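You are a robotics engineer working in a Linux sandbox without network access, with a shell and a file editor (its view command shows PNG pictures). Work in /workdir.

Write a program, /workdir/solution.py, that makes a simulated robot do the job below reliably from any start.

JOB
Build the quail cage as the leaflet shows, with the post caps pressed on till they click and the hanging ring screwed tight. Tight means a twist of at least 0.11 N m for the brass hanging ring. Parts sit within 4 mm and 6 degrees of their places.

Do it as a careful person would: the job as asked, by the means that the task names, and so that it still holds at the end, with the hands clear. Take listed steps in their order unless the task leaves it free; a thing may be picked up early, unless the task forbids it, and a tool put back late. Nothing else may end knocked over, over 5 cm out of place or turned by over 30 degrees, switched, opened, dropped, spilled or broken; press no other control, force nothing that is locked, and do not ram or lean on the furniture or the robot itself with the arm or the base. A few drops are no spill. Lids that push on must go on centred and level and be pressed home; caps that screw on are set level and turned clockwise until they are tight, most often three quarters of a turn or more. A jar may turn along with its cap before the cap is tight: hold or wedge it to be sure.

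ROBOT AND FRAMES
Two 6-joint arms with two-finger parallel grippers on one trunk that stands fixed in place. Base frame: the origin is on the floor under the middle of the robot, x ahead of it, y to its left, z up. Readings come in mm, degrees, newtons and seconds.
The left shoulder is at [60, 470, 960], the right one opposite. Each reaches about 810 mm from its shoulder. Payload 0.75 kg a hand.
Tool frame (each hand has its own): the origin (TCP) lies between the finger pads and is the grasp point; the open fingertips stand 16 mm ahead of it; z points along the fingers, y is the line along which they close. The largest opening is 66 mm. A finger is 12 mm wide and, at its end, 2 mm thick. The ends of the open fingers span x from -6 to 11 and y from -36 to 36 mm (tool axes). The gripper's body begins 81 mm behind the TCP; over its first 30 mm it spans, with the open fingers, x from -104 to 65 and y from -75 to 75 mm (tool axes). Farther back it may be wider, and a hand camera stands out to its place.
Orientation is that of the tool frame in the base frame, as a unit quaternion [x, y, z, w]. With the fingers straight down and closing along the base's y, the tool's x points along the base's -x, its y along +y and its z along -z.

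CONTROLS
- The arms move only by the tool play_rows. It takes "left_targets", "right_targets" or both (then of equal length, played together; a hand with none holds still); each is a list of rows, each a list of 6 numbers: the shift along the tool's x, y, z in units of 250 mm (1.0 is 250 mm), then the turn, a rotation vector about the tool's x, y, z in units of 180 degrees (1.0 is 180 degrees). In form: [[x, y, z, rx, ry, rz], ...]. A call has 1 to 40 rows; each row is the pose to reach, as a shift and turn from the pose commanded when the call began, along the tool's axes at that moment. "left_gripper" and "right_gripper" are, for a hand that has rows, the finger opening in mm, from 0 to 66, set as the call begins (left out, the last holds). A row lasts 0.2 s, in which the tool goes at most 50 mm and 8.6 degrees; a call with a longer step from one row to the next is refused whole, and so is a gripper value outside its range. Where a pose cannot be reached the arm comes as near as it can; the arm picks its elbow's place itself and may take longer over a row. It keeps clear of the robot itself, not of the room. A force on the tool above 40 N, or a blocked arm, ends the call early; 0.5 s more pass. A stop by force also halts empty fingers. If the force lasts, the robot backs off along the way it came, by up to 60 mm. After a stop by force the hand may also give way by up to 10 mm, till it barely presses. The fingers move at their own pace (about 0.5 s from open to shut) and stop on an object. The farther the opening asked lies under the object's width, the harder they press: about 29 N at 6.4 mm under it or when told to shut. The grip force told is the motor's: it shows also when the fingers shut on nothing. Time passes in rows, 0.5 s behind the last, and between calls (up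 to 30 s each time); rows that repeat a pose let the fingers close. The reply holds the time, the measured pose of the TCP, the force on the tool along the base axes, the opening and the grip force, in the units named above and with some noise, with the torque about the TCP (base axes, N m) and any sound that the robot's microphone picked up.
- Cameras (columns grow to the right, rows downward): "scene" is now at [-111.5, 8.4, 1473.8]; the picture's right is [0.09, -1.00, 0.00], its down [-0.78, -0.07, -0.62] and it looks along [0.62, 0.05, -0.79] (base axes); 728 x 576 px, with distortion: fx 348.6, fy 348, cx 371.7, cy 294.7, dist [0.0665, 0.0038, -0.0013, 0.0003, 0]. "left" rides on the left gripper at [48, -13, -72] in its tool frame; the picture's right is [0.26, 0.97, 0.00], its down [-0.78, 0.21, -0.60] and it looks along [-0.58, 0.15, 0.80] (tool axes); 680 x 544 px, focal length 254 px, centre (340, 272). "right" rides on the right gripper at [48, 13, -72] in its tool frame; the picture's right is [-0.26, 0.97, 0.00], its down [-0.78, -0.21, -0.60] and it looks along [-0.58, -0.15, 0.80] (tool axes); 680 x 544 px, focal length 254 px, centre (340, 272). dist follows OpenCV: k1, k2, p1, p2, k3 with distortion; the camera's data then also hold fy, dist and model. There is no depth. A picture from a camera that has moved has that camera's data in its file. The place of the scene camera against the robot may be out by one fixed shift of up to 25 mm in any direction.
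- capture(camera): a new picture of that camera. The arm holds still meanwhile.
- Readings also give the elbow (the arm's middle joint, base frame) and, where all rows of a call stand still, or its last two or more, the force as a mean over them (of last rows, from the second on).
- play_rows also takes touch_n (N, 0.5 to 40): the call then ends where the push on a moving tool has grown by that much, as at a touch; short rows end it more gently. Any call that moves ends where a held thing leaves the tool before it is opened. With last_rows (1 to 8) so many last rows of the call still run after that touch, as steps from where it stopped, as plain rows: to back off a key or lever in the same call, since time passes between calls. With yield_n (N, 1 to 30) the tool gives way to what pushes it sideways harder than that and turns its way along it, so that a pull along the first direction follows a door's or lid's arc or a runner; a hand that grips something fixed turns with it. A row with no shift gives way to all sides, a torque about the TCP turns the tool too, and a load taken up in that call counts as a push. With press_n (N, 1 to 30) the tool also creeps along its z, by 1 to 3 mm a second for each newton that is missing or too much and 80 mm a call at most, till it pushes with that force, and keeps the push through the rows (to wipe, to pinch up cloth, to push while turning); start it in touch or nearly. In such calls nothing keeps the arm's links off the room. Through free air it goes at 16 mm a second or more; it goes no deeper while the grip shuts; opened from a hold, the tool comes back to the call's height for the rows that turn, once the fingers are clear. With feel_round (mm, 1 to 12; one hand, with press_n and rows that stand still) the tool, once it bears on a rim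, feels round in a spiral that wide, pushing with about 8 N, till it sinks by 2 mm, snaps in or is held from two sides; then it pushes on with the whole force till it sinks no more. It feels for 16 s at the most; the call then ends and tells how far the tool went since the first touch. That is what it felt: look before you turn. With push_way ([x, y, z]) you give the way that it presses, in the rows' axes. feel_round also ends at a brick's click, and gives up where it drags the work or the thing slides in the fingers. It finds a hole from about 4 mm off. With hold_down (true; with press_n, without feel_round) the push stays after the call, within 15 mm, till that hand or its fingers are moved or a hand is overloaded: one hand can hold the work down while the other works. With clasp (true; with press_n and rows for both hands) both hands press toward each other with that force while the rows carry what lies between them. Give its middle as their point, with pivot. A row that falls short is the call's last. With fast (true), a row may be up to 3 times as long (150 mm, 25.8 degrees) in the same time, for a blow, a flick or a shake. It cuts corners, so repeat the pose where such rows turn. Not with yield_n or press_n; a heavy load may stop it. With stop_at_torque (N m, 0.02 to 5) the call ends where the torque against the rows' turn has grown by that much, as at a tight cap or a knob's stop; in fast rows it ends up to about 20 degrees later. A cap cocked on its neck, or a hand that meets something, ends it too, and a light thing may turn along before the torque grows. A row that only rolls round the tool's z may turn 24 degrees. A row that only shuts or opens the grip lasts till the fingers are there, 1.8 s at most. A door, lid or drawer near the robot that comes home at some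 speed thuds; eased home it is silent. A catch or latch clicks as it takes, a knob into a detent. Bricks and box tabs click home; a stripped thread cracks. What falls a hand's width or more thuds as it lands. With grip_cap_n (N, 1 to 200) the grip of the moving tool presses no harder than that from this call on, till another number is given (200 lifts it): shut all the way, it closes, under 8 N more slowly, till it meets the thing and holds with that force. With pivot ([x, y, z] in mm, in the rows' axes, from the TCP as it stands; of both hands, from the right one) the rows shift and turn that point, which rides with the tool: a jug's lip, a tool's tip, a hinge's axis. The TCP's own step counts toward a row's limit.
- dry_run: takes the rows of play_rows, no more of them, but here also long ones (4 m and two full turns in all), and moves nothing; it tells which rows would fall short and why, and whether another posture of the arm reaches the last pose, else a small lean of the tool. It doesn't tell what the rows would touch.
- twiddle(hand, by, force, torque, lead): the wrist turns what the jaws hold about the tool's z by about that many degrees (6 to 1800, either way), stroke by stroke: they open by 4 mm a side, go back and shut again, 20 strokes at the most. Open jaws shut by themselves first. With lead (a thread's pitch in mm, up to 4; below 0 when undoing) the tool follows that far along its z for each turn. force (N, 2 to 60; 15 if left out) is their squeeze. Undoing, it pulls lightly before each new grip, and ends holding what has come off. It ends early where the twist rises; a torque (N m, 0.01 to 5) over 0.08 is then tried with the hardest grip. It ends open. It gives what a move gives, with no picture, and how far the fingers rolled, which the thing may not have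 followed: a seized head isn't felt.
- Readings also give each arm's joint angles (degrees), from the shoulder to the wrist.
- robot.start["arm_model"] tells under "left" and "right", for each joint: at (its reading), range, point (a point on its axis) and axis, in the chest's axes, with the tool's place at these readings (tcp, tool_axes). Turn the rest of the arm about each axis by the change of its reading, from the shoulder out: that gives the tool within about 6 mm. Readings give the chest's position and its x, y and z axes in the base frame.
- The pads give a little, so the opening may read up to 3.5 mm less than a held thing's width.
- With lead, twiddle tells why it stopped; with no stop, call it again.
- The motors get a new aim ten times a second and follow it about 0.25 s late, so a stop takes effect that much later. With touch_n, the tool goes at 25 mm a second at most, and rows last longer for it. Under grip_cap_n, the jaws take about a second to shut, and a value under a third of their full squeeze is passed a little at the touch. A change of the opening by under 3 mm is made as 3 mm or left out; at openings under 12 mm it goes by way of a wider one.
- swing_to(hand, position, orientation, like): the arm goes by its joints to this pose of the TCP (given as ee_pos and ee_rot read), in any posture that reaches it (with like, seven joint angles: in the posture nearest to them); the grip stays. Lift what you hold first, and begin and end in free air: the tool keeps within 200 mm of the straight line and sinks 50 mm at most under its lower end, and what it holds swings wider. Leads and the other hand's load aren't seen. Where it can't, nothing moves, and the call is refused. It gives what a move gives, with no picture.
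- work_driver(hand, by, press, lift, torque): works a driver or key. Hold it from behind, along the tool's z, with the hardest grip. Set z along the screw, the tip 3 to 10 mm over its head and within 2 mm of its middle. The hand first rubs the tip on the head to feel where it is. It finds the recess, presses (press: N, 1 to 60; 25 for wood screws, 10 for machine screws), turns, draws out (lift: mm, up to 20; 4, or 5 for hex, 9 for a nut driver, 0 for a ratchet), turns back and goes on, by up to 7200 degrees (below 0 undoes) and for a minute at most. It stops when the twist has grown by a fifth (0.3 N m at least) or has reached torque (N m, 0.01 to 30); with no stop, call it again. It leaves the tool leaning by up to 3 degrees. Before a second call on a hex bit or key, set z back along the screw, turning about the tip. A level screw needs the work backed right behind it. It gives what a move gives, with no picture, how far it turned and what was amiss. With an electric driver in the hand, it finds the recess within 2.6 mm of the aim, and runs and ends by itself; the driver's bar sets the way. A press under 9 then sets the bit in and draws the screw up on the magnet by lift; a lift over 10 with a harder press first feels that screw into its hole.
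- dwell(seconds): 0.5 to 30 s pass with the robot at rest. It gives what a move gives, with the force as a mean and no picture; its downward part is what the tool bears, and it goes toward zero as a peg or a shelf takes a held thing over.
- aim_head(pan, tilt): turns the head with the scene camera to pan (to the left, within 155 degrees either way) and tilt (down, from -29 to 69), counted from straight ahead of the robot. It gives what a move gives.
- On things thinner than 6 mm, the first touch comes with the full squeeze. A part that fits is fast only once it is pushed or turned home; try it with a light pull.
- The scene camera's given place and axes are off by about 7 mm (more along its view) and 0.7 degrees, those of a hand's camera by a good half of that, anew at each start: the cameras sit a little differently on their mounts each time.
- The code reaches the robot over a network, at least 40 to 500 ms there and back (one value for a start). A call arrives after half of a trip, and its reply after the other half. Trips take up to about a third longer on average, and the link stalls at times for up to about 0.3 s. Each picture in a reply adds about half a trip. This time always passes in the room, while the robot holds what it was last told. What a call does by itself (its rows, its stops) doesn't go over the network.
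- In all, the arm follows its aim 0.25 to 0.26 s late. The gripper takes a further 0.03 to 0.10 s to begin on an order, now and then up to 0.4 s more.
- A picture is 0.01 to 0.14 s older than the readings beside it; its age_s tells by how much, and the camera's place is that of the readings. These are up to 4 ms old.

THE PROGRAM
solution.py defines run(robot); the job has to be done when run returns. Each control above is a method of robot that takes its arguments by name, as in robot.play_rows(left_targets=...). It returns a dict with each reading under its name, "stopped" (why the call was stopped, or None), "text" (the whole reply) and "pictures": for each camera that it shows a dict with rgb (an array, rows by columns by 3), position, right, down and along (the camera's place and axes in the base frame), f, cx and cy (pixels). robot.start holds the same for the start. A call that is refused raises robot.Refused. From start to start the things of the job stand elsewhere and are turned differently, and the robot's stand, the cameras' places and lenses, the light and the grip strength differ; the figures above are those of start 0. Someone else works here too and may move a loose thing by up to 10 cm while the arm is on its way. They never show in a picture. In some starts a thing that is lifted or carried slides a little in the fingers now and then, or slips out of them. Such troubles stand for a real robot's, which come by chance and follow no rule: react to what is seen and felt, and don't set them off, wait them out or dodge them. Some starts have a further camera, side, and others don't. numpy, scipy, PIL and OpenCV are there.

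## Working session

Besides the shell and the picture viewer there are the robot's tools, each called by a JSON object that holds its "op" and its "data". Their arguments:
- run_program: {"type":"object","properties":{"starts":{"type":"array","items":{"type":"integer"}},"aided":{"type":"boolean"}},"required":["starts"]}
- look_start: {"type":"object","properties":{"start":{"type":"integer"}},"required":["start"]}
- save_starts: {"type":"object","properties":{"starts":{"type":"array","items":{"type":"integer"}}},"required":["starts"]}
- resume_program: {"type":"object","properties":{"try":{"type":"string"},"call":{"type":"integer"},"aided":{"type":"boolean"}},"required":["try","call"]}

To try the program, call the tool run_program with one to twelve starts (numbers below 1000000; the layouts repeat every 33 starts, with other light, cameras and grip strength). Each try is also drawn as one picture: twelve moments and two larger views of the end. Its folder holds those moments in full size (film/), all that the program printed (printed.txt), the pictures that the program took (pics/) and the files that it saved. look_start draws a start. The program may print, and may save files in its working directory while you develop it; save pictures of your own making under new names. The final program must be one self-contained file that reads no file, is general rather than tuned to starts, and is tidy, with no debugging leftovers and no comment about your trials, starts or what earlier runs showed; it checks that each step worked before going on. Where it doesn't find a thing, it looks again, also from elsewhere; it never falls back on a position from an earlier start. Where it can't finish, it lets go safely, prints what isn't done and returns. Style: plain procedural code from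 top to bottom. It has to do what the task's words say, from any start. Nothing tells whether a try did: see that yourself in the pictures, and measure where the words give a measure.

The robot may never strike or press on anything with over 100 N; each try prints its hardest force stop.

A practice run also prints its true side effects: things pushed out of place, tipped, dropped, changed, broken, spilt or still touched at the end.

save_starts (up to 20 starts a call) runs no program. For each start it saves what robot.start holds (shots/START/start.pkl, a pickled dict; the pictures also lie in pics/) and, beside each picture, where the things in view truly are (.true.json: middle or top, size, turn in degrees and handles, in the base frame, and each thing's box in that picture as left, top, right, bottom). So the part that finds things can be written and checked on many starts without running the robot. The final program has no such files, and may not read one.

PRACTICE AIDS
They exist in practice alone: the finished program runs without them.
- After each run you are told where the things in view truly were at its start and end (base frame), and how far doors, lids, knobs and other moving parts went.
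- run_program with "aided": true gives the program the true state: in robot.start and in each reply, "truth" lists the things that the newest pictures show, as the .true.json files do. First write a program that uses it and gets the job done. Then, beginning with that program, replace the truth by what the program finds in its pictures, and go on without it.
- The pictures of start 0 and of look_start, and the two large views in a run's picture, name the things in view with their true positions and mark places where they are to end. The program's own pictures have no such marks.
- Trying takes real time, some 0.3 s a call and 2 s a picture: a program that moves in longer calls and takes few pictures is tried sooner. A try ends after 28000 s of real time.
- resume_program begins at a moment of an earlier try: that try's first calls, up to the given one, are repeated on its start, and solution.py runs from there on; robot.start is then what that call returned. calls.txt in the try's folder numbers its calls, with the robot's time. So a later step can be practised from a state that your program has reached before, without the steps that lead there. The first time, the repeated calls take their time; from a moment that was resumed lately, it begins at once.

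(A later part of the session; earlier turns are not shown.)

```bash
cd /workdir; cat src/d_move.py; cat src/f_find.py
```

```text
# ---------------------------------------------------------------- driving the joints

LAG = np.array([[0.15, 0.5, 0.72, 0.15, 0.3, 0.1], [-0.15, -0.1, -0.25, -0.15, -0.2, -0.1]])  # going down, going up
LAG_LOAD = np.array([[0, 0.3, 0, 1.0, 1.2, 0], [0, 0.07, 0, 1.0, 1.2, 0]])  # more degrees for each N m
LAG_ROOF = np.array([0, 0.45, 0.15, 0, 0.1, 0])  # more degrees under the weight of the roof
STILL = np.array([0.025, 0.04, 0.04, 0.1, 0.1, 0.15])  # smaller turns of a joint are not tried
GIVE = np.array([0.13, 0.13, 0.13, 0.7, 0.6, 1.5])  # degrees that a joint gives way for each N m from outside
EVERY = np.arange(6)


class Trouble(Exception):
    """A step did not work."""


def joints_read(hand, reply):
    """The joint angles of a reply, sharpened by the finer reading of the tool's place."""
    q = np.delete(np.array(reply[hand + "_joint angles"], float), 2)
    tool, points, axes = links(hand, q, False)
    J = speeds(twists(points, axes), tool[:3, 3])
    return q + J.T @ np.linalg.solve(J @ J.T + 4 * np.eye(3), reply[hand + "_ee_pos"] - tool[:3, 3])


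def order(control, **arguments):
    """Calls a control of the robot and takes in the readings."""
    try:
        W.reply = getattr(W.robot, control)(**arguments)
    except W.robot.Refused as refusal:
        raise Trouble(f"{control} was refused: {refusal}") from refusal
    heard = "".join(line for line in W.reply["text"].splitlines() if line.startswith("heard"))
    W.clicks += ("snap" in heard or "click" in heard) - ("pop" in heard)
    for hand in HANDS:
        note_joints(hand, joints_read(hand, W.reply))
        W.arm[hand].opening = W.reply[hand + "_opening"]
    return W.reply


def reach(hand, M):
    """Joint angles for a tool pose, or None if there are none within the limits."""
    q = backward(hand, M)
    return q if q is not None and (q > JOINT_LOW).all() and (q < JOINT_HIGH).all() else None


def lag(hand, q, way):
    """By how much the joints come to rest beside their aim when they last went this way (0 down, 1 up)."""
    arm = W.arm[hand]
    load = LAG_LOAD * weight_on(hand, q) + LAG_ROOF * (arm.held == "roof")
    return (arm.lag + arm.local_lag * fading(q, arm.q) + load)[way, EVERY]


def fading(q, before):
    return np.exp(-np.abs(q - before).sum() / 40)


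def effort(hand, path):
    """For each leg of a joint path, the share of a row's longest step that it takes."""
    tools = np.array([forward(hand, q, False) for q in path])
    shift = norm(np.diff(tools[:, :3, 3], axis=0), axis=1)
    swing = np.degrees(norm(np.diff(tools[:, :3, :3], axis=0), axis=(1, 2)) / 2 ** 0.5)
    return np.max([shift / 48, swing / 8.3, np.abs(np.diff(path, axis=0)).max(1) / 12], axis=0)


def play(hand, aims, opening=None, at_once=20, **options):
    """Plays joint aims as rows. Returns False if the robot stopped before their end."""
    arm, tools = W.arm[hand], []
    for last, aim, share in zip([arm.aim, *aims], aims, effort(hand, [arm.aim, *aims])):
        count = int(share) + 1
        tools += [last + (aim - last) * k / count for k in range(1, count + 1)]
    if opening is not None:
        options[hand + "_gripper"] = float(opening)
    for start in range(0, len(tools), at_once):
        steps = [inv(forward(hand, arm.aim, False)) @ forward(hand, q, False) for q in tools[start:start + at_once]]
        rows = [[*map(float, M[:3, 3] / 250), *map(float, turn_of(M[:3, :3]) / 180)] for M in steps]
        reply = order("play_rows", **{hand + "_targets": rows}, **options)
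        arm.aim = tools[start + len(steps) - 1]
        if reply["stopped"]:
            arm.aim, arm.anchored = arm.q.copy(), False
            return False
    return True


def drive(hand, path, pace=0.85, opening=None, free=True):
    """Follows a path of true joint angles, aiming ahead by the lag. In free air the lag is learnt."""
    arm, path = W.arm[hand], np.array([angles(hand), *path])
    along = np.r_[0, np.cumsum(effort(hand, path) + 1e-9)]
    count = int(along[-1] / pace + min(2.0, 4 * along[-1])) + 1
    tempo = np.minimum(np.minimum(np.arange(1, count + 1), np.arange(count, 0, -1)), 3)
    marks = along[-1] * np.cumsum(tempo) / tempo.sum()
    before, last, aim, way, aims = arm.q, arm.q, arm.aim, arm.way, []
    for q in np.array([np.interp(marks, along, column) for column in path.T]).T:
        wanted = q - joint_error(hand)
        moving = np.abs(wanted - last) > STILL
        way, last = np.where(moving, wanted > last, way), np.where(moving, wanted, last)
        aim = np.where(moving, wanted - lag(hand, wanted, way), aim)
        aims.append(aim)
    arm.way = way
    if not play(hand, aims + [aim], opening):
        raise Trouble(f"the {hand} arm was stopped: {W.reply['stopped']}")
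    if norm((where(hand) - forward(hand, path[-1]))[:3, 3]) > 25:
        raise Trouble(f"the {hand} arm is held up")
    arm.local_lag *= fading(arm.q, before)
    expected, reached = forward(hand, arm.aim + lag(hand, arm.q, way), False), forward(hand, arm.q, False)
    if free and norm(turn_of(reached[:3, :3] @ expected[:3, :3].T)) > 2:
        arm.anchored = False
    if free and arm.anchored:
        surprise = np.where(last != before, np.clip(arm.q - arm.aim - lag(hand, arm.q, way), -0.5, 0.5), 0)
        arm.lag[way, EVERY] += 0.15 * surprise
        arm.local_lag[way, EVERY] += 0.5 * surprise
        arm.lag, arm.local_lag = np.clip(arm.lag, LAG - 0.8, LAG + 0.8), np.clip(arm.local_lag, -0.7, 0.7)


def anchor(hand):
    """Makes the robot's aim known again; rows count from it."""
    arm = W.arm[hand]
    tool = forward(hand, arm.q, False)
    angle = np.radians(turn_of(tool[:3, :3]))
    quaternion = [*(np.sin(norm(angle) / 2) * unit(angle)), np.cos(norm(angle) / 2)]
    arm.aim, arm.anchored = arm.q.copy(), True
    order("swing_to", hand=hand, position=tool[:3, 3].tolist(), orientation=list(map(float, quaternion)),
          like=np.insert(arm.q, 2, 0).tolist())


def set_fingers(hand, opening):
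    if not play(hand, [W.arm[hand].aim] * 2, opening):
        raise Trouble(f"the {hand} fingers were stopped: {W.reply['stopped']}")


def press(hand, tool, force):
    """Aims so that the fingertips, at the present height over this pose, press straight down with about this force."""
    q = backward(hand, lifted(tool, (where(hand) - tool)[2, 3]))
    q = angles(hand) if q is None else q
    M, points, axes = links(hand, q)
    lever = np.degrees(speeds(twists(points, axes), carry(M, TIPS[0]))[2]) / 1000
    arm = W.arm[hand]
    arm.way = np.where(np.abs(lever) > 0.05, lever < 0, arm.way).astype(int)
    start, aim = arm.aim, q - joint_error(hand) - lag(hand, q, arm.way) - GIVE * lever * force
    return play(hand, [start + (aim - start) * share for share in (0.25, 0.5, 0.75, 1, 1)])


def line(hand, start, end):
    """Joint angles along a straight way of the tool, or None if it leaves the arm's reach."""
    count = int(norm((end - start)[:3, 3]) / 12 + norm(turn_of(end[:3, :3] @ start[:3, :3].T)) / 5) + 1
    path = [backward(hand, between(start, end, k / count)) for k in range(1, count + 1)]
    if any(q is None or (q < JOINT_LOW - 6).any() or (q > JOINT_HIGH + 4).any() for q in path):
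        return None
    return path


def slide(hand, end, pace=0.3, opening=None, free=True):
    path = line(hand, where(hand), end)
    if path is None:
        raise Trouble(f"the {hand} arm does not reach far enough")
    drive(hand, path, pace, opening, free)


def settle(hand, end, points, tolerance, tries=5):
    """Moves the tool to a pose until the points that it carries (tool frame) are level with their places.
    Returns how far they are still off."""
    for count in range(tries + 1):
        miss = norm((carry(where(hand), points) - carry(end, points)) * [1, 1, 0.4], axis=1).max()
        if miss < tolerance or count == tries:
            return miss
        slide(hand, end)


# ---------------------------------------------------------------- keeping clear

def gaps(world, balls):
    """Gap between each ball and the nearest solid or the table."""
    offset = balls[:, None, :3] - world.middle
    ball, k = np.nonzero(norm(offset, axis=2) < norm(world.half, axis=1) + balls[:, 3:] + 25)
    local = np.einsum("ni,nij->nj", offset[ball, k], world.axes[k])
    beyond, round_ = np.abs(local) - world.half[k], world.round[k]
    beyond[round_, 0], beyond[round_, 1] = norm(local[round_, :2], axis=1) - world.half[k[round_], 0], -1e3
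    least = balls[:, 2] - TABLE
    np.minimum.at(least, ball, norm(np.maximum(beyond, 0), axis=1) + np.minimum(beyond.max(1), 0))
    return least - balls[:, 3]


def ball_gap(some, others):
    return (norm(some[:, None, :3] - others[:, :3], axis=2) - some[:, 3:] - others[:, 3]).min()


def tool_balls(hand, opening=None, loaded=True):
    """Balls round the hand and what it holds, in the tool's frame."""
    arm = W.arm[hand]
    balls = hand_balls(hand, arm.opening if opening is None else opening)
    if arm.held and loaded:
        points = W.shapes[kind(arm.held)].hull
        points = points[np.unique(np.round(points / 18), axis=0, return_index=True)[1]]
        radii = np.full(len(points), 10 if arm.held == "roof" else 3)
        balls = np.vstack([balls, np.c_[carry(inv(where(hand)) @ where(arm.held), points), radii]])
    return balls


def room(hand, q, on_tool, world, other=None):
    """The arm's least gap to the things and to the other arm's balls. Big balls need more room than small ones."""
    balls = arm_balls(hand, q, on_tool)
    balls[:, 3] *= 1.12
    gap = min(gaps(world, balls).min(), 25.0)
    return gap if other is None else min(gap, ball_gap(balls, other) - 12)


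def other_balls(hand):
    other = OTHER[hand]
    return arm_balls(other, angles(other), tool_balls(other))


def strain(q):
    """Grows as the joints near their limits."""
    return np.square(np.maximum(1 - np.minimum(q - JOINT_LOW, JOINT_HIGH - q) / [20, 20, 30, 60, 30, 45], 0)).sum()


def sweep(hand, corners, upright):
    """A dense joint path through these postures. The tool's axis upright (tool frame) keeps pointing up."""
    path = []
    for a, b in zip(corners, corners[1:]):
        count = int((np.abs(b - a) / [2, 2, 2, 5, 5, 7]).max()) + 1
        for k in range(1, count + 1):
            q = a + (b - a) * k / count
            if upright is not None and k < count:
                tool = forward(hand, q)
                lean = cross(tool[:3, :3] @ upright, UP)
                R = turn(np.degrees(np.arcsin(min(norm(lean), 1))) * unit(lean)) @ tool[:3, :3]
                q = reach(hand, pose(tool[:3, 3] + WRIST * (R[:, 2] - tool[:3, 2]), R))
                if q is None or np.abs(q - (path or [a])[-1]).max() > 25:
                    return None
            path.append(q)
    return path


def detours(hand, q, upright):
    """Postures near q, from which the hand has more room: raised and drawn towards the shoulder."""
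    tool = forward(hand, q)
    inward = unit((SHOULDER[hand] - tool[:3, 3]) * [1, 1, 0])
    found = [reach(hand, pose(up * UP + back * inward) @ tool) for up, back in (
        (50, 0), (50, 40), (110, 0), (110, 50), (130, 25), (180, 40), (180, 110), (260, 130), (20, 100))]
    if upright is None:
        found += [q - [0, rise, 0, 0, 0, 0] for rise in (10, 22, 35) if q[1] - rise > JOINT_LOW[1]]
    return [p for p in found if p is not None]


def route(hand, goal, opening=None, margin=15, steady=WELLS.keys() | {"roof", *POSTS, *PANELS}):
    """A joint path to the goal that keeps the margin from everything, or None. The steady parts stay upright."""
    arm, start = W.arm[hand], angles(hand)
    world, other = solids(without=hand), other_balls(hand)
    on_tool = tool_balls(hand, max(arm.opening, opening or 0))
    upright = None
    if arm.held in steady and where(arm.held)[2, 2] > 0.9:
        upright = where(arm.held)[:3, 2] @ where(hand)[:3, :3]
    ends = [(forward(hand, q)[:3, 3], min(room(hand, q, on_tool, world, other), 16) - 1) for q in (start, goal)]
    if ends[1][1] < -6:
        return None
    legs = {}

    def clear(a, b):
        key = a.tobytes() + b.tobytes()
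        if key not in legs:
            path = sweep(hand, [a, b], upright)
            for k in W.dice.permutation(len(path or ())):
                place = forward(hand, path[k])[:3, 3]
                needed = min([margin] + [gap + 0.15 * norm(place - end) for end, gap in ends])
                if room(hand, path[k], on_tool, world, other) < needed:
                    path = None
                    break
            legs[key] = path
        return legs[key]

    ways = [[a, b] for a in [start] + detours(hand, start, upright) for b in [goal] + detours(hand, goal, upright)]
    ways.sort(key=lambda way: effort(hand, [start, *way, goal]).sum())
    for way in ways + [[a, (a + b) / 2 + W.dice.normal(size=6) * [20, 15, 15, 25, 20, 25] - [0, 15, 0, 0, 0, 0], b]
                       for a, b in ways]:
        corners = [start, *way, goal]
        if all((q > JOINT_LOW - 6).all() and (q < JOINT_HIGH + 4).all() for q in way) and all(
                clear(a, b) for a, b in zip(corners, corners[1:])):
            return [q for a, b in zip(corners, corners[1:]) for q in clear(a, b)]
    return None


def park(hand):
    """Takes an empty hand out of the way, high up on its own side."""
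    goal = reach(hand, pose([330, -SENSE[hand] * 470, 1080], pointing(0, 15)))
    path = route(hand, goal) or route(hand, goal, margin=6)
    if path is None:
        raise Trouble(f"the {hand} arm finds no way back")
    drive(hand, path)


def make_way(hand, tools):
    """Sends the other arm off if it stands near these tool poses."""
    postures = [q for q in (backward(hand, tool) for tool in tools) if q is not None]
    balls = np.vstack([arm_balls(hand, q, tool_balls(hand, 66)) for q in postures])
    if ball_gap(balls, other_balls(hand)) < 22:
        park(OTHER[hand])


def travel(hand, goal, opening=None):
    """Takes the arm to a posture along a clear way, sending the other arm off if it must."""
    path = route(hand, goal, opening) or route(hand, goal, opening, 10)
    if path is None and not W.arm[OTHER[hand]].held:
        park(OTHER[hand])
        path = (route(hand, goal, opening) or route(hand, goal, opening, 10) or route(hand, goal, opening, 10, WELLS)
                or route(hand, goal, opening, 5) or route(hand, goal, opening, 5, WELLS))
    if path is None:
        raise Trouble(f"the {hand} arm finds no clear way")
    drive(hand, path, 0.55 if W.arm[hand].held else 0.85, opening)
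    if not W.arm[hand].anchored:
        anchor(hand)


# ---------------------------------------------------------------- finding things

TABLE_TOP = np.array([[240.0, -600.0], [770.0, 630.0]])  # corners of the part that is searched, in the racks' frame
LYING = {"cap": pose([-15, 0, 9.7], turn([0, 86.2, 0])), "post": pose([-75, 0, 11], turn([0, 90, 0])),
         "ring": pose([-22, 0, 15.5], turn([0, 105.5, 0])) @ flat(0, 0, 0, 90),
         **{name: pose([-16, 0, r], turn([0, 90, 0])) for name, r in CUP_RADIUS.items()},
         **{name: pose([0, h / 2, 3], turn([90, 0, 0])) for name, h in PANEL_HEIGHT.items()}}
UPTURNED = pose(32 * UP, turn([180, 0, 0]))
STANDING = {"floor": 360, "roof": 90, "ring": 180, "cap": 0, "dish": 0, "blue": 0, "yellow": 0}  # looks alike after
TINTS = dict(floor="walnut", roof="crimson", dish="sand", blue="blue", yellow="yellow", cap="brass", ring="brass",
             post="walnut", wall="beech", gate="red", door="teal")
CUBE = np.array([corner + z * UP for corner in QUARTERS for z in (-1, 1)])
DRUM = np.vstack([spokes(12) + z * UP for z in (-1, 1)])


def missing(names):
    return [name for name in names if not known(name)]


def breadth(name):
    """The greatest extent of a part."""
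    return np.ptp(W.shapes[kind(name)].hull, axis=0).max()


def covered(pic, C):
    """Mask of the pixels that known things, the fingers or the other arm cover."""
    mask, world = pic.hidden.astype(np.uint8), solids()
    hulls = [middle + ((DRUM if round_ else CUBE) * (half + 2.5)) @ axes.T
             for middle, axes, half, round_ in zip(world.middle, world.axes, world.half, world.round)]
    hulls += [ball[:3] + ball[3] * spokes(8) @ C[:3, :3].T for ball in arm_balls_seen(pic.camera)]
    for hull in hulls:
        if ((hull - C[:3, 3]) @ C[:3, 2]).max() > 10:
            cv2.fillConvexPoly(mask, cv2.convexHull(np.clip(project(pic, C, hull), -9000, 9000).astype(np.int32)), 1)
    return cv2.dilate(mask, np.ones((3, 3), np.uint8)) > 0


def blobs(pic, name):
    """Places on the table where the picture shows the part's colour and no known thing explains it."""
    C, grey = where(pic.eye), np.diff(np.log(np.add(COLOURS["table"], 8)))
    tint = np.diff(np.log(np.maximum(cv2.GaussianBlur(pic.rgb, (0, 0), 0.8), 0) + 8), axis=2) - grey
    wanted = np.diff(np.log(np.add(COLOURS[TINTS[kind(name)]], 8))) - grey
    along = tint @ unit(wanted)
    mask = (along > 0.45 * norm(wanted)) & (along > 0.88 * norm(tint, axis=2)) & (pic.rgb.max(2) > 35)
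    rows, columns = np.nonzero(mask & ~covered(pic, C))
    points = carry(inv(where("racks")), back_project(pic, C, np.c_[columns, rows], TABLE + 15))[:, :2]
    on_table, mask = ((points > TABLE_TOP[0] - 15) & (points < TABLE_TOP[1])).all(1), np.zeros(mask.shape, np.uint8)
    mask[rows[on_table], columns[on_table]] = 1
    _, _, stats, middles = cv2.connectedComponentsWithStats(cv2.morphologyEx(mask, cv2.MORPH_CLOSE, np.ones((3, 3))))
    spots = back_project(pic, C, middles[1:], TABLE + 15)
    sides = np.sqrt(stats[1:, 4]) * ((spots - C[:3, 3]) @ C[:3, 2]) / pic.f
    return [spots[k] for k in np.argsort(-sides)[:6] if sides[k] > 0.17 * breadth(name) and stats[k + 1, 4] > 6]


def shifts_within(reach_x, reach_y, step):
    return np.array([(x, y, 0) for x in np.arange(-reach_x, reach_x + step, step)
                     for y in np.arange(-reach_y, reach_y + step, step)])


def best_shift(pic, C, view, shifts, blur, count):
    """The best score of a view's edges over these shifts in the room, and that shift."""
    view = thinned(view, count)
    scores = edge_scores(pic, view, project(pic, C, view.points + shifts[:, None]), blur).mean(1)
    return scores.max(), shifts[scores.argmax()]


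def ways_to_lie(name):
    """The poses in which a part may rest on the table, each with the turn after which it looks alike and with a
    weight. A cup stands upright unless it has been handled."""
    ways = [(pose(FLOOR * (name == "floor") * UP), STANDING[kind(name)], 1)] if kind(name) in STANDING else []
    if name in WELLS:
        return ways + [(LYING[name], 360, 0.85), (UPTURNED, 0, 0.85)] * (name in W.rests)
    return ways + ([(LYING[kind(name)], 360, 1)] if kind(name) in LYING else [])


def scan(pic, name, spot):
    """Tries the part in each way that it can lie near a spot. Returns the best score and pose."""
    C, size, balls = where(pic.eye), breadth(name), arm_balls_seen(pic.camera)
    scale = (spot - C[:3, 3]) @ C[:3, 2] / pic.f
    if size / scale < 19:
        return 0, None
    blur = 1 if size / scale < 45 else 2 if size / scale < 130 else 4
    step, best = max(1.6 * blur * scale, size / 40), (0, None)
    shifts = shifts_within(0.2 * size + 8, 0.2 * size + 8, step)
    for rest, period, trust in ways_to_lie(name):
        for yaw in np.arange(0, period + 1e-3, np.degrees(2 * step / size)):
            put(name, None, flat(*spot[:2], TABLE, yaw) @ rest, np.zeros(6))
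            view = visible_edges(pic, C, name, where(name), solids(), balls)
            if len(view.u) >= 16:
                score, shift = best_shift(pic, C, view, shifts, blur, 80)
                best = max(best, (trust * score, pose(shift) @ where(name)), key=lambda guess: guess[0])
    W.bodies[name].present = False
    return best


def discover(pic, names):
    """Looks for the missing ones of these parts in a picture, first where they rested last. Returns the spots of
    their colours."""
    spots, guesses = [], []
    for name in missing(names):
        for parent, local in W.rests.get(name, ()):
            if not known(name) and (parent is not None or vacant(name, local)):
                put(name, parent, local, NUDGE if parent is None else np.ones(6))
                W.bodies[name].present = found(fit(pic, name, 0.55), 0.55) and agreement(name) > 10
    for name in {kind(name): name for name in missing(names)}.values():
        for spot in blobs(pic, name):
            spots.append(spot)
            guesses.append((*scan(pic, name, spot), kind(name)))
    for score, M, sort in sorted(guesses, key=lambda guess: -guess[0]):
        wanted = [name for name in missing(names) if kind(name) == sort]
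        if score > 0.4 and wanted and vacant(wanted[0], M):
            far = 40 if pic.camera == "scene" else 5
            put(wanted[0], None, M, [far, far, 0.2, 0.1, 0.1, 5])
            W.bodies[wanted[0]].present = found(fit(pic, wanted[0], 0.55), 0.55)
    return spots


def middle_ball(name, M):
    points = W.shapes[kind(name)].hull
    return np.array([[*carry(M, (points.min(0) + points.max(0)) / 2), 2]])


def vacant(name, M):
    """Whether no known thing lies where this part is thought to be."""
    ball = middle_ball(name, M)
    return gaps(solids(), ball)[0] > 0 and all(
        norm((middle_ball(other, where(other)) - ball)[0, :2]) > (breadth(name) + breadth(other)) / 3
        for other in SMALL if known(other) and name in SMALL)


def find_racks(pic):
    """Finds the racks, with the posts and panels on them, in a picture of the scene camera."""
    put("racks", None, flat(25, 40, TABLE), np.zeros(6))
    put("leaflet", "racks", pose([700, -32, 0], turn([0, 17, 0])), np.zeros(6))
    for name, slot in zip(POSTS + PANELS, POST_SLOTS + PANEL_SLOTS):
        put(name, "racks", slot, [0.4, 0.4, 0.1, 0.8, 0.8, 1.2] if name in POSTS else [0.6, 1.2, 0.1, 0.1, 1, 0.4])
    C, names = where(pic.eye), ["racks"] + POSTS + PANELS
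    for shifts, blur in ((shifts_within(120, 220, 7), 2), (shifts_within(14, 14, 2), 1)):
        score, shift = best_shift(pic, C, joint_view(pic, C, names), shifts, blur, 300)
        put("racks", None, pose(shift) @ where("racks"), [40, 40, 0.1, 0, 0, 0.1])
    return score > 0.25 and found(fit(pic, "racks", 0.4), 0.4)


def cells_seen(pic, C, cells):
    u, near = project(pic, C, cells), norm(cells - C[:3, 3], axis=1) < 430
    k = np.clip(u, 0, pic.size - 1).astype(int)
    return near & inside(pic, u, 25) & ((cells - C[:3, 3]) @ C[:3, 2] > 60) & ~covered(pic, C)[k[:, 1], k[:, 0]]


def in_full_view(pic, name):
    C, hull = where(pic.eye), carry(where(name), W.shapes[kind(name)].hull)
    clear = first_hits(C[:3, 3], hull, solids(without=name), arm_balls_seen(pic.camera))[0]
    distance = norm(hull - C[:3, 3], axis=1)
    return (inside(pic, project(pic, C, hull), 15) & (clear > distance) & (distance < 380)).mean() > 0.9


def go_over(hands, cells, weight):
    """Takes one of these hands to where its camera sees most of the weighted cells, and returns that hand."""
    world, options = solids(), []
    for hand in hands:
        arm, other, now = W.arm[hand], other_balls(hand), angles(hand)
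        chance = weight * (norm(cells - SHOULDER[hand], axis=1) < 800) + 1e-9
        for cell in W.dice.choice(cells, 10, p=chance / chance.sum()):
            for q in viewpoints(hand, cell, world, other, (220, 390), (45, 88), 3):
                worth = weight[cells_seen(arm.lens, forward(hand, q) @ arm.mount, cells)].sum()
                options.append((worth / (1 + np.abs(q - now).sum() / 600 + 0.5 * strain(q)), hand, q))
    for _, hand, q in sorted(options, key=lambda option: -option[0])[:8]:
        path = route(hand, q, 66)
        if path is not None:
            drive(hand, path, opening=66)
            return hand
    raise Trouble("no way to a view of the table")


def revisit(name):
    """Looks for a lost part where it has rested on the cage, or was to rest."""
    for parent, local in W.rests.get(name, ()):
        if "floor" in family_line(parent) and not known(name):
            put(name, parent, local, np.ones(6))
            point = where(name)[:3, 3]
            hand = min(HANDS, key=lambda side: (bool(W.arm[side].held), norm(point - SHOULDER[side])))
            watch(hand, {name: subject_at([point], where(name), [2, 2, 4, 1, 1, 1])}, [other_balls(hand)], {}, True)
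            W.bodies[name].present = False
            look([hand], landmarks(), ["floor"])
            discover(W.pics[0], [name])


def hunt(names, hints=(), first=()):
    """Looks over the table until these parts are found, first near the hints and first with the hands first."""
    for name in missing(names):
        revisit(name)
    cells = carry(where("racks"), shifts_within(*np.ptp(TABLE_TOP, axis=0) / 2, 16) + [*TABLE_TOP.mean(0), 12])
    cells = cells[gaps(solids(), np.c_[cells, np.full(len(cells), 5)]) > 0]
    fresh, liked, hints = np.ones(len(cells)), np.ones(len(cells)), list(hints)
    for count in range(len(first) + 12):
        if not missing(names) and count >= len(first):
            return
        for hint in hints:
            liked = np.maximum(liked, 40 * np.exp(-0.5 * (norm((cells - hint)[:, :2], axis=1) / 30) ** 2))
        free = [hand for hand in HANDS if not W.arm[hand].held]
        hand = go_over(first[count:count + 1] or free, cells, fresh * liked)
        parts = [name for name in PARTS if known(name) and family_line(name)[-1] not in HANDS]
        shares, pic = look([hand], parts), W.pics[0]
        hints = []
        if unsure(hand) < 8:
            for name in set(names) & set(parts) - set(POSTS + PANELS):
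                if shares[name] is not None and not found(shares[name]):
                    loosen(name, 2 * NUDGE)
                    W.bodies[name].present = found(fit(pic, name)) or not in_full_view(pic, name)
            hints = discover(pic, names)
            fresh[cells_seen(pic, where(pic.eye), cells)] *= 0.08
    if missing(names):
        raise Trouble("not found: " + ", ".join(missing(names)))
```

```bash
cd /workdir; cat src/b_parts.py; cat src/e_look.py; cat dev/ed.py
```

```text
# ---------------------------------------------------------------- shapes of the parts

TABLE = 733.0
COLOURS = dict(table=(120, 130, 145), walnut=(108, 75, 58), beech=(165, 138, 102),
               rack=(125, 104, 78), brass=(160, 122, 42), wire=(185, 165, 100), red=(145, 52, 55), teal=(48, 108, 120),
               crimson=(120, 52, 68), yellow=(175, 152, 62), blue=(100, 120, 195), white=(190, 197, 208),
               sand=(185, 165, 135), grit=(138, 140, 148), seed=(140, 108, 45),
               hole=(45, 32, 25), paper=(175, 180, 190), metal=(55, 57, 68))
FLOOR, WELL_DEPTH = 30.0, 14.0
WELLS = {"dish": (0.0, 34.0, 28.6), "blue": (36.0, -40.0, 21.6), "yellow": (-36.0, -40.0, 21.6)}  # x, y, radius
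CUP_RADIUS = {"dish": 28.0, "blue": 21.0, "yellow": 21.0}
CORNER, TENON, POST_TOP, PEG_TOP = 85.0, 14.0, 140.0, 163.0  # a post's heights count from the top of its tenon
GROOVE = 6.7
PANEL_HEIGHT = {"wall": 139.0, "gate": 46.0, "door": 92.0}
ROOF_PLATE, KNOB_TOP, STUD_TOP = 8.0, 72.0, 84.0
RIB = [(70.8, 14.4), (58.2, 33.5), (37.0, 44.9), (17.2, 49.0)]  # radius, height
CAP_OUTLINE = [(9.7, 0), (9.7, 13), (10.8, 16.5), (9.3, 22), (0.8, 31.5)]  # radius, height
BARREL, EYE_MIDDLE, EYE, WIRE = (11.8, 14.5), 31.3, 14.0, 2.6
QUARTERS = [np.array([x, y, 0.0]) for x, y in ((1, 1), (-1, 1), (-1, -1), (1, -1))]
HOLES = CORNER * np.array(QUARTERS) + ROOF_PLATE * UP  # in the roof
POSTS, CAPS = [f"post {k}" for k in range(4)], [f"cap {k}" for k in range(4)]
PANELS = ["gate", "door", "wall 0", "wall 1", "wall 2"]
SMALL = [*WELLS, "ring", *CAPS]
PARTS = ["floor", "roof", *POSTS, *PANELS, *SMALL]
POST_SLOTS = [flat(395 + 65 * k, -180, 20) for k in range(4)]  # on the racks, whose frame lies on the table
PANEL_SLOTS = [flat(360 + 60 * k, 260, 6, 90) for k in range(5)]


def edge_rows(points, along, out, one, two, colour, beyond=None):
    """Edge samples: place, direction, way out, the two faces' normals, colour inside, colour outside or 0."""
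    columns = (points, along, out, one, two, COLOURS[colour], COLOURS[beyond] if beyond else (0, 0, 0))
    return np.hstack([np.broadcast_to(np.asarray(c, float), np.shape(points)) for c in columns])


def spaced(length, step):
    count = max(2, int(length / step))
    return ((np.arange(count) + 0.5) / count - 0.5) * (length - min(2.0, 0.2 * length))


def box_edges(middle, size, colour, step=6.0):
    rows, axes = [], np.eye(3)
    for k in range(3):
        for a, b, _ in QUARTERS:
            one, two = a * axes[k - 1], b * axes[k - 2]
            points = middle + (one + two) * size / 2 + spaced(size[k], step)[:, None] * axes[k]
            rows.append(edge_rows(points, axes[k], one + two, one, two, colour))
    return np.vstack(rows)


def spokes(count, phase=0.0):
    a = (np.arange(count) + phase) * 2 * np.pi / count
    return np.stack([np.cos(a), np.sin(a), 0 * a], 1)


def circle_edges(middle, radius, colour, beyond, count=24, face=UP):
    out = spokes(count)
    return edge_rows(middle + radius * out, cross(UP, out), out, face, -face, colour, beyond)


def lathe_edges(outline, colour, step=2.5):
    """Edges of a turned body whose outline is given as (radius, height) from the bottom up."""
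    outline = np.array([(0, outline[0][1]), *outline, (0, outline[-1][1])], float)
    slopes = unit(np.diff(outline, axis=0))
    rows, out = [], spokes(48)
    for k in range(1, len(outline) - 1):
        rim = spokes(int(np.clip(3 * outline[k, 0], 6, 48)))
        one, two = (dz * rim - dr * UP for dr, dz in slopes[k - 1:k + 1])
        rows.append(edge_rows(outline[k, 0] * rim + outline[k, 1] * UP, cross(UP, rim), one + two, one, two, colour))
    for k in range(1, len(outline) - 2):
        dr, dz = slopes[k]
        one, two = (dz * spokes(48, phase) - dr * UP for phase in (-0.5, 0.5))
        for t in spaced(norm(outline[k + 1] - outline[k]), step):
            r, z = (outline[k] + outline[k + 1]) / 2 + t * slopes[k]
            rows.append(edge_rows(r * out + z * UP, dr * out + dz * UP, one + two, one, two, colour))
    return np.vstack(rows)


def eye_edges():
    rows, across = [], np.array([0.0, 1.0, 0.0])
    for out in spokes(28)[:, [0, 2, 1]]:
        if out[2] > -0.8:
            normal, one, two = (spokes(16, phase)[:, :2] @ [out, across] for phase in (0, -0.5, 0.5))
            rows.append(edge_rows(EYE_MIDDLE * UP + EYE * out + WIRE * normal, cross(out, across), normal, one, two,
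                                  "wire"))
    return np.vstack(rows)


def rib_edges():
    """The edges of the ribs on the roof's dome."""
    rows = []
    for out in spokes(8):
        bends, across = [r * out + z * UP for r, z in RIB], cross(UP, out)
        for a, b in zip(bends, bends[1:]):
            along, top = unit(b - a), cross(across, unit(b - a))
            points = (a + b) / 2 + spaced(norm(b - a), 6)[:, None] * along
            rows += [edge_rows(points + 1.55 * side, along, side, top, -top, "beech", "crimson")
                     for side in (across, -across)]
    return np.vstack(rows)


def post_edges():
    """The corners of a post, its ends beside the grooves, and the lips of the grooves."""
    rows, heights = [], np.arange(2.0, POST_TOP, 5)[:, None] * UP
    for out in spokes(4):
        side, ribs = cross(UP, out), np.array([-9.5, -7.5, -5.5, 5.5, 7.5, 9.5])[:, None]
        rows.append(edge_rows(11 * (out + side) + heights, UP, out + side, out, side, "walnut"))
        rows.append(edge_rows(11 * out + ribs * side, side, out - UP, out, -UP, "walnut"))
        rows.append(edge_rows(11 * out + ribs[[0, 1, 4, 5]] * side + POST_TOP * UP, side, out + UP, out, UP, "walnut"))
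        rows += [edge_rows(11 * out + GROOVE / 2 * lip + heights[1:-3:2], UP, lip, out, -out, "hole", "walnut")
                 for lip in (side, -side)]
    return np.vstack(rows)


def shape(boxes=(), lathes=(), marks=(), plain=(), drums=(), hollow=()):
    """A shape from boxes (middle, size, colour), turned bodies (outline, colour) and further edges. Of plain
    boxes and drums no edges are looked for, and hollow boxes can be seen through. The shape's solids are
    rows of middle, half size, roundness, opacity and colour; its hull is a cloud of points on its outside.
    When it has tipped over, it is told by the outline of its first drum."""
    solids = [[*m, *np.divide(s, 2), 0, opaque, *COLOURS[c]]
              for some, opaque in ((boxes, 1), (plain, 1), (hollow, 0)) for m, s, c in some]
    for outline, colour in [*lathes, *drums]:
        radius, low, high = max(r for r, _ in outline), outline[0][1], outline[-1][1]
        solids.append([0, 0, (low + high) / 2, radius, radius, (high - low) / 2, 1, 1, *COLOURS[colour]])
    rows = [box_edges(np.array(m, float), np.array(s, float), c) for m, s, c in boxes]
    rows += [lathe_edges(*body) for body in lathes] + list(marks)
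    unseen = [box_edges(np.array(m, float), np.array(s, float), c) for m, s, c in plain]
    hull = np.vstack(rows + unseen + [lathe_edges(*body) for body in drums])[:, :3]
    edges = np.vstack(rows + [np.zeros((0, 21))])
    tipped = np.vstack([lathe_edges(*drums[0]), edges[edges[:, 18:].any(1)]]) if drums else edges
    return SimpleNamespace(solids=np.array(solids), edges=edges, tipped=tipped, hull=hull)


def make_shapes():
    shapes = {}
    marks = [circle_edges([x, y, 0], r, "hole", "walnut") for x, y, r in WELLS.values()]
    for corner in QUARTERS:
        for out in spokes(4):
            points = CORNER * corner + 7.1 * out + spaced(12, 3.5)[:, None] * cross(UP, out)
            marks.append(edge_rows(points, cross(UP, out), out, UP, -UP, "hole", "walnut"))
    shapes["floor"] = shape([((0, 0, -FLOOR / 2), (210, 210, FLOOR), "walnut")], marks=marks)
    for name, colour, filling in (("dish", "white", "sand"), ("blue", "blue", "grit"), ("yellow", "yellow", "seed")):
        r = CUP_RADIUS[name]
        rim = [circle_edges(32 * UP, r - 0.4, colour, None, 48), circle_edges(32 * UP, r - 3, filling, colour, 36),
               circle_edges(0 * UP, r - 0.6, colour, "table", 60, -UP)]
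        collar = [(r + 2, WELL_DEPTH), (r + 2, WELL_DEPTH + 2)]  # hides the edge of the well
        shapes[name] = shape(drums=[([(r, 0), (r, 31.5)], colour), (collar, colour)], marks=rim)
    shapes["post"] = shape(lathes=[([(4.8, POST_TOP), (4.8, PEG_TOP - 3.5), (2.5, PEG_TOP)], "beech")],
                           marks=[post_edges()], plain=[((0, 0, POST_TOP / 2), (22, 22, POST_TOP), "walnut"),
                                                        ((0, 0, -TENON / 2), (13, 13, TENON), "walnut")])
    for name, colour in (("wall", "beech"), ("gate", "red"), ("door", "teal")):
        h = PANEL_HEIGHT[name]
        shapes[name] = shape([((0, 0, z), (156, 6, 12), colour) for z in (6, h - 6)]
                             + [((x, 0, h / 2), (12, 6, h - 24), colour) for x in (-72, 72)],
                             plain=[((0, 0, h / 2), (132, 3, h - 24), "beech")])
    shapes["roof"] = shape([((0, 0, ROOF_PLATE / 2), (200, 200, ROOF_PLATE), "walnut")],
                           [([(12.5, 48), (12.5, KNOB_TOP)], "walnut"), ([(2.7, KNOB_TOP), (2.7, STUD_TOP)], "brass")],
                           [circle_edges(hole, 5.5, "hole", "walnut", 12) for hole in HOLES] + [rib_edges()],
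                           drums=[([(r, ROOF_PLATE), (r, z)], "crimson") for r, z in ((67, 22), (54, 36), (36, 47))])
    shapes["cap"] = shape(lathes=[(CAP_OUTLINE, "brass")], marks=[circle_edges(UP, 4.9, "hole", "brass", 16, -UP)])
    shapes["ring"] = shape(lathes=[([(BARREL[0], 0), BARREL], "brass")], marks=[eye_edges()],
                           hollow=[((0, 0, EYE_MIDDLE), (2 * (EYE + WIRE), 2 * WIRE, 2 * (EYE + WIRE)), "brass")])
    blocks = [((slot[0, 3] + x, 260 + y, 20), (6, 18, 28), "rack") for slot in PANEL_SLOTS for x in (-7, 7)
              for y in (-70, 70)]
    shapes["racks"] = shape([((492.5, -180, 10), (255, 40, 20), "rack")]
                            + [((480, 260 + y, 3), (300, 18, 6), "rack") for y in (-70, 70)], plain=blocks)
    shapes["leaflet"] = shape(plain=[((10, 0, 142), (20, 430, 284), "paper")])
    shapes["trunk"] = shape(plain=[((0, 0, 790), (370, 1200, 100), "metal")]
                            + [((40, y, 870), (200, 170, 140), "metal") for y in (-470, 470)])
    return shapes


# ---------------------------------------------------------------- looking

PAD_X = 2.7  # the middle of the pads in the tool's frame
TIPS = [(PAD_X, 0, 12)]
SLIP = np.array([0.8, 0.15, 0.8, 0.4, 1.0, 0.3])  # how a part may shift in the fingers between two looks
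SLID = np.array([2.5, 0.15, 2.5, 0.4, 3.0, 0.3])  # how well it is known again after a slide along the pads
NUDGE = np.array([1.0, 1.0, 0.1, 0.1, 0.1, 1.5])  # how a part may shift on the table


def capture(camera):
    data = W.robot.capture(camera=camera)["pictures"][camera]
    if camera in HANDS:
        q = backward(camera, camera_pose(data) @ inv(W.arm[camera].mount), False)
        if q is not None and np.abs(q - W.arm[camera].q).max() < 3:
            note_joints(camera, q)
    return data


def take_pictures(cameras):
    W.pics = [develop(camera, data) for camera, data in [(camera, capture(camera)) for camera in cameras]]


def refit(names):
    """Fits the racks and these bodies to the last pictures. Returns each body's best share of edges found, or None
    where it was not in view; W.shares has them for each camera."""
    names, W.shares = ["racks"] + names, {}
    for pic in W.pics:
        groups = [("racks", [name for name in names if not holder(name)], 5.0)]
        if "floor" in names:
            groups.append(("floor", with_riders("floor"), 1.2))
        for root, group, least_sway in groups:
            view = joint_view(pic, where(pic.eye), group)
            if len(view.u) > 20:
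                W.x += search(pic, view, locate(root)[1] - locate(pic.eye)[1], least_sway)
        cage = with_riders("floor") if "floor" in names else []
        W.shares[pic.camera] = {name: fit(pic, name, aligned=name in cage) for name in names}
    return {name: best_share(name) for name in names}


def best_share(name):
    return max((shares[name] for shares in W.shares.values() if shares.get(name) is not None), default=None)


def group_share(name):
    """The middling share of a body and its riders."""
    shares = [share for share in map(best_share, with_riders(name)) if share is not None]
    return np.median(shares) if shares else None


def holder(name):
    return next((hand for hand in HANDS if W.arm[hand].held == name), None)


def agreement(name):
    """Grows with each edge of a body and its riders that the last pictures show, and falls with each that is not."""
    total = 0.0
    for pic in W.pics:
        view = joint_view(pic, where(pic.eye), with_riders(name))
        if len(view.u):
            offset, clear = edge_offsets(pic, view, 1.0)
            total += np.sum(((clear > 0) & (np.abs(offset) < 1)) - 0.4)
    return total


def slide_plane(name):
    """The plane (x and y of a frame) in which a body may have slid, by how much (mm, mm, degrees), and how well
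    its pose is known once the slide has been found."""
    M, parent = where(name), W.bodies[name].parent
    if parent is None:
        return pose(middle_ball(name, M)[0, :3]), np.array([8, 8, 10]), 2 * NUDGE
    normal, middle, spread, rest = M[:3, 1], M[:3, 3], (breadth(name) / 4, 2, 3), np.ones(6)
    if parent in HANDS:
        normal, middle, spread, rest = where(parent)[:3, 1], carry(where(parent), TIPS[0]), (13, 4, 15), SLID
    down = unit(cross(normal, cross(normal, UP + 1e-3)))
    return pose(middle, np.c_[down, cross(normal, down), normal]), np.array(spread), rest


def slid(name, farther=1):
    """The pose that fits the last pictures best if a body has slid a good way, or None if it has not."""
    (frame, spread, _), views = slide_plane(name), []
    spread, count = spread * [farther, farther, 1], 1500 * farther
    for pic in W.pics:
        view = joint_view(pic, where(pic.eye), with_riders(name))
        edge_on = abs(unit(where(pic.eye)[:3, 3] - frame[:3, 3]) @ frame[:3, 2]) < 0.3
        if len(view.u) >= 12 and not (name in PANELS and edge_on):
            views.append((pic, thinned(view, 130)))
    guesses = W.dice.normal(size=(count, 3)) * W.dice.uniform(0.3, 1.5, (count, 1)) * spread
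    for blur in (4, 2, 2, 1, 1) if views else ():
        guesses[0] = 0
        merit = -0.004 * np.square(guesses / spread).sum(1) - bool(holder(name)) * (np.abs(guesses[:, 0] - 10) > 14)
        cos, sin = np.cos(np.radians(guesses[:, 2:])), np.sin(np.radians(guesses[:, 2:]))
        for pic, view in views:
            x, y, z = carry(inv(frame), view.points).T
            moved = np.stack([cos * x - sin * y + guesses[:, :1], sin * x + cos * y + guesses[:, 1:2], 0 * cos + z], -1)
            u = project(pic, inv(frame) @ where(pic.eye), moved)
            merit += ((edge_scores(pic, view, u, blur) - 0.3) * inside(pic, u)).sum(1) / 130
        best = guesses[np.argsort(-merit)[:12]]
        guesses = np.vstack([guesses[:1], best, np.repeat(best, 25, 0) + 0.6 * blur * W.dice.normal(size=(300, 3))])
    if not views or np.abs(best[0]).max() < 2:
        return None
    return frame @ flat(*best[0, :2], 0, best[0, 2]) @ inv(frame) @ where(name)


def rolled(name):
    """The pose that fits the last picture best if a part on the table has rolled or tipped over."""
    before = belief()
    M = scan(W.pics[-1], name, middle_ball(name, where(name))[0, :3])[1]
    believe(*before)
    W.bodies[name].present = True
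    return M


def fits_poorly(name):
    if name == "floor":
        return not found(group_share(name), 0.62)
    return any(shares[name] is not None and shares[name] < 0.6 for shares in W.shares.values())


def other_poses(name):
    """One after the other, the poses worth trying for a body that may have been jolted, have slid or have rolled."""
    if fits_poorly(name):
        yield where(name)
    if fits_poorly(name) or name != "floor":
        yield slid(name)
    if fits_poorly(name) and name == "floor":
        yield slid(name, 4)
    if name in [*CAPS, "ring"] and W.bodies[name].parent is None and not found(best_share(name), 0.75):
        yield rolled(name)


def look(cameras, names, suspects=()):
    """Takes pictures and fits these bodies. For each of the suspects it also tries other poses."""
    take_pictures(cameras)
    before = belief()
    refit(names)
    for name in suspects:
        for M in other_poses(name):
            if M is not None:
                stayed, score, local = belief(), agreement(name), inv(where(W.bodies[name].parent)) @ M
                believe(*before)
                shift(name, local, slide_plane(name)[2])
                changed = belief()
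                refit(names)
                if found(group_share(name)) and agreement(name) > max(score, 0) * 1.1 + 5:
                    before = changed
                else:
                    believe(*stayed)
    return {name: best_share(name) for name in names}


def found(share, least=0.45):
    return share is not None and share >= least


def unsure(hand):
    """How far (mm) the tool may be from where it is thought to be among the things."""
    J = speeds(locate(hand)[1] - locate("racks")[1], where(hand)[:3, 3])
    return np.trace(J @ W.P @ J.T) ** 0.5


def camera_at(hand, place, target, row, roll):
    """The tool pose that has the camera at this place, seeing the target in this row of its picture."""
    lens, mount = W.arm[hand].lens, W.arm[hand].mount
    ray = unit(mount[:3, :3] @ [0, (row - lens.centre[1]) / lens.f, 1])
    sight = unit(target - place)
    frames = [np.c_[a, unit(cross(a, b)), cross(a, unit(cross(a, b)))]
              for a, b in ((sight, (SHOULDER[hand] - target) * [1, 1, 0] - 300 * UP), (ray, np.array([1.0, 0, 0])))]
    R = frames[0] @ turn([roll, 0, 0]) @ frames[1].T
    return pose(place - R @ mount[:3, 3], R)


def viewpoints(hand, target, world, other, distances=(150, 330), rises=(10, 75), count=28):
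    """Postures, clear of everything, from which the hand's camera sees the target."""
    home, postures = np.degrees(np.arctan2(*(SHOULDER[hand] - target)[1::-1])), []
    on_tool = tool_balls(hand, 66) + [0, 0, 0, 1.5 * unsure(hand)]
    for _ in range(400 + 30 * count):
        azimuth, rise = home + W.dice.uniform(-110, 110), W.dice.uniform(*rises)
        place = target + W.dice.uniform(*distances) * turn([0, 0, azimuth]) @ turn([0, -rise, 0])[:, 0]
        q = reach(hand, camera_at(hand, place, target, W.dice.uniform(110, 240), W.dice.uniform(-180, 180)))
        if q is not None and strain(q) < 1.0 and room(hand, q, on_tool, world, other) > 20:
            postures.append(q)
            if len(postures) == count:
                break
    return postures


def doubt(hand, q, name, M, subject, world, balls):
    """How unsure (mm) the subject's points on a body at the pose M would be after a picture from the posture q."""
    arm = W.arm[hand]
    view = visible_edges(arm.lens, forward(hand, q) @ arm.mount, name, M, world, balls)
    H = information(view, np.minimum(view.contrast / 40, 1)) @ view.row if len(view.u) >= 16 else np.zeros((6, 6))
    spread = inv(inv(subject.sway @ subject.sway.T) + H)
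    levers = [speeds(np.eye(6), point) * [[1], [1], [0.5]] for point in subject.points]
    return np.mean([np.trace(S @ spread @ S.T) for S in levers]) ** 0.5


def subject_at(points, frame, spread):
    """Points to be watched, which may be off by shifts along and turns about the frame's axes."""
    shifts = np.vstack([frame[:3, :3], np.zeros((3, 3))])
    return SimpleNamespace(points=points, sway=np.hstack([shifts, twists(frame[:3, 3], frame[:3, :3].T)]) * spread)


def watch(hand, subjects, busy, moved, afresh):
    """Takes a free hand to where its camera best shows the subjects, if afresh from another side than now. busy
    holds the balls of the other arm in each posture that it will take, first the one in which it is watched."""
    world, taken, now = solids(moved=moved), np.vstack(busy), angles(hand)
    poses = {name: moved.get(name, where(name)) for name in subjects}
    target = np.vstack([subject.points for subject in subjects.values()]).mean(0)
    postures = viewpoints(hand, target, world, taken)
    if W.arm[hand].opening > 60 and room(hand, now, tool_balls(hand), world, taken) > 14:
        postures.append(now)

    def sight(q):
        return unit(((forward(hand, q) @ W.arm[hand].mount)[:3, 3] - target) * [1, 1, 0])

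    def cost(q):
        doubts = [doubt(hand, q, name, poses[name], subject, world, busy[0]) for name, subject in subjects.items()]
        stale = (sight(q) @ sight(now)) ** 2 if afresh else 0.08 * (q is not now)
        return np.mean(doubts) + 0.0004 * np.abs(q - now).sum() + 0.1 * strain(q) + stale

    for q in sorted(postures, key=cost)[:6]:
        if q is now:
            return
        path = route(hand, q, 66)
        if path is not None:
            return drive(hand, path, opening=66)
    park(hand)


def sub(f,a,b,n=1):
    f='/workdir/'+(f if '/' in f else __import__('glob').glob('/workdir/src/'+f+'_*.py')[0][9:])
    s=open(f).read();assert s.count(a)>=1,(f,a);assert n==0 or s.count(a)==n,(f,a,s.count(a));open(f,'w').write(s.replace(a,b))
def redef(f,name,new):
    import re
    f='/workdir/'+(f if '/' in f else __import__('glob').glob('/workdir/src/'+f+'_*.py')[0][9:])
    s=open(f).read();m=re.search(r'^def '+name+r'\(.*?(?=^\S|\Z)',s,re.S|re.M);assert m,name
    open(f,'w').write(s[:m.start()]+(new.strip('\n')+'\n\n\n' if new else '')+s[m.end():])
```

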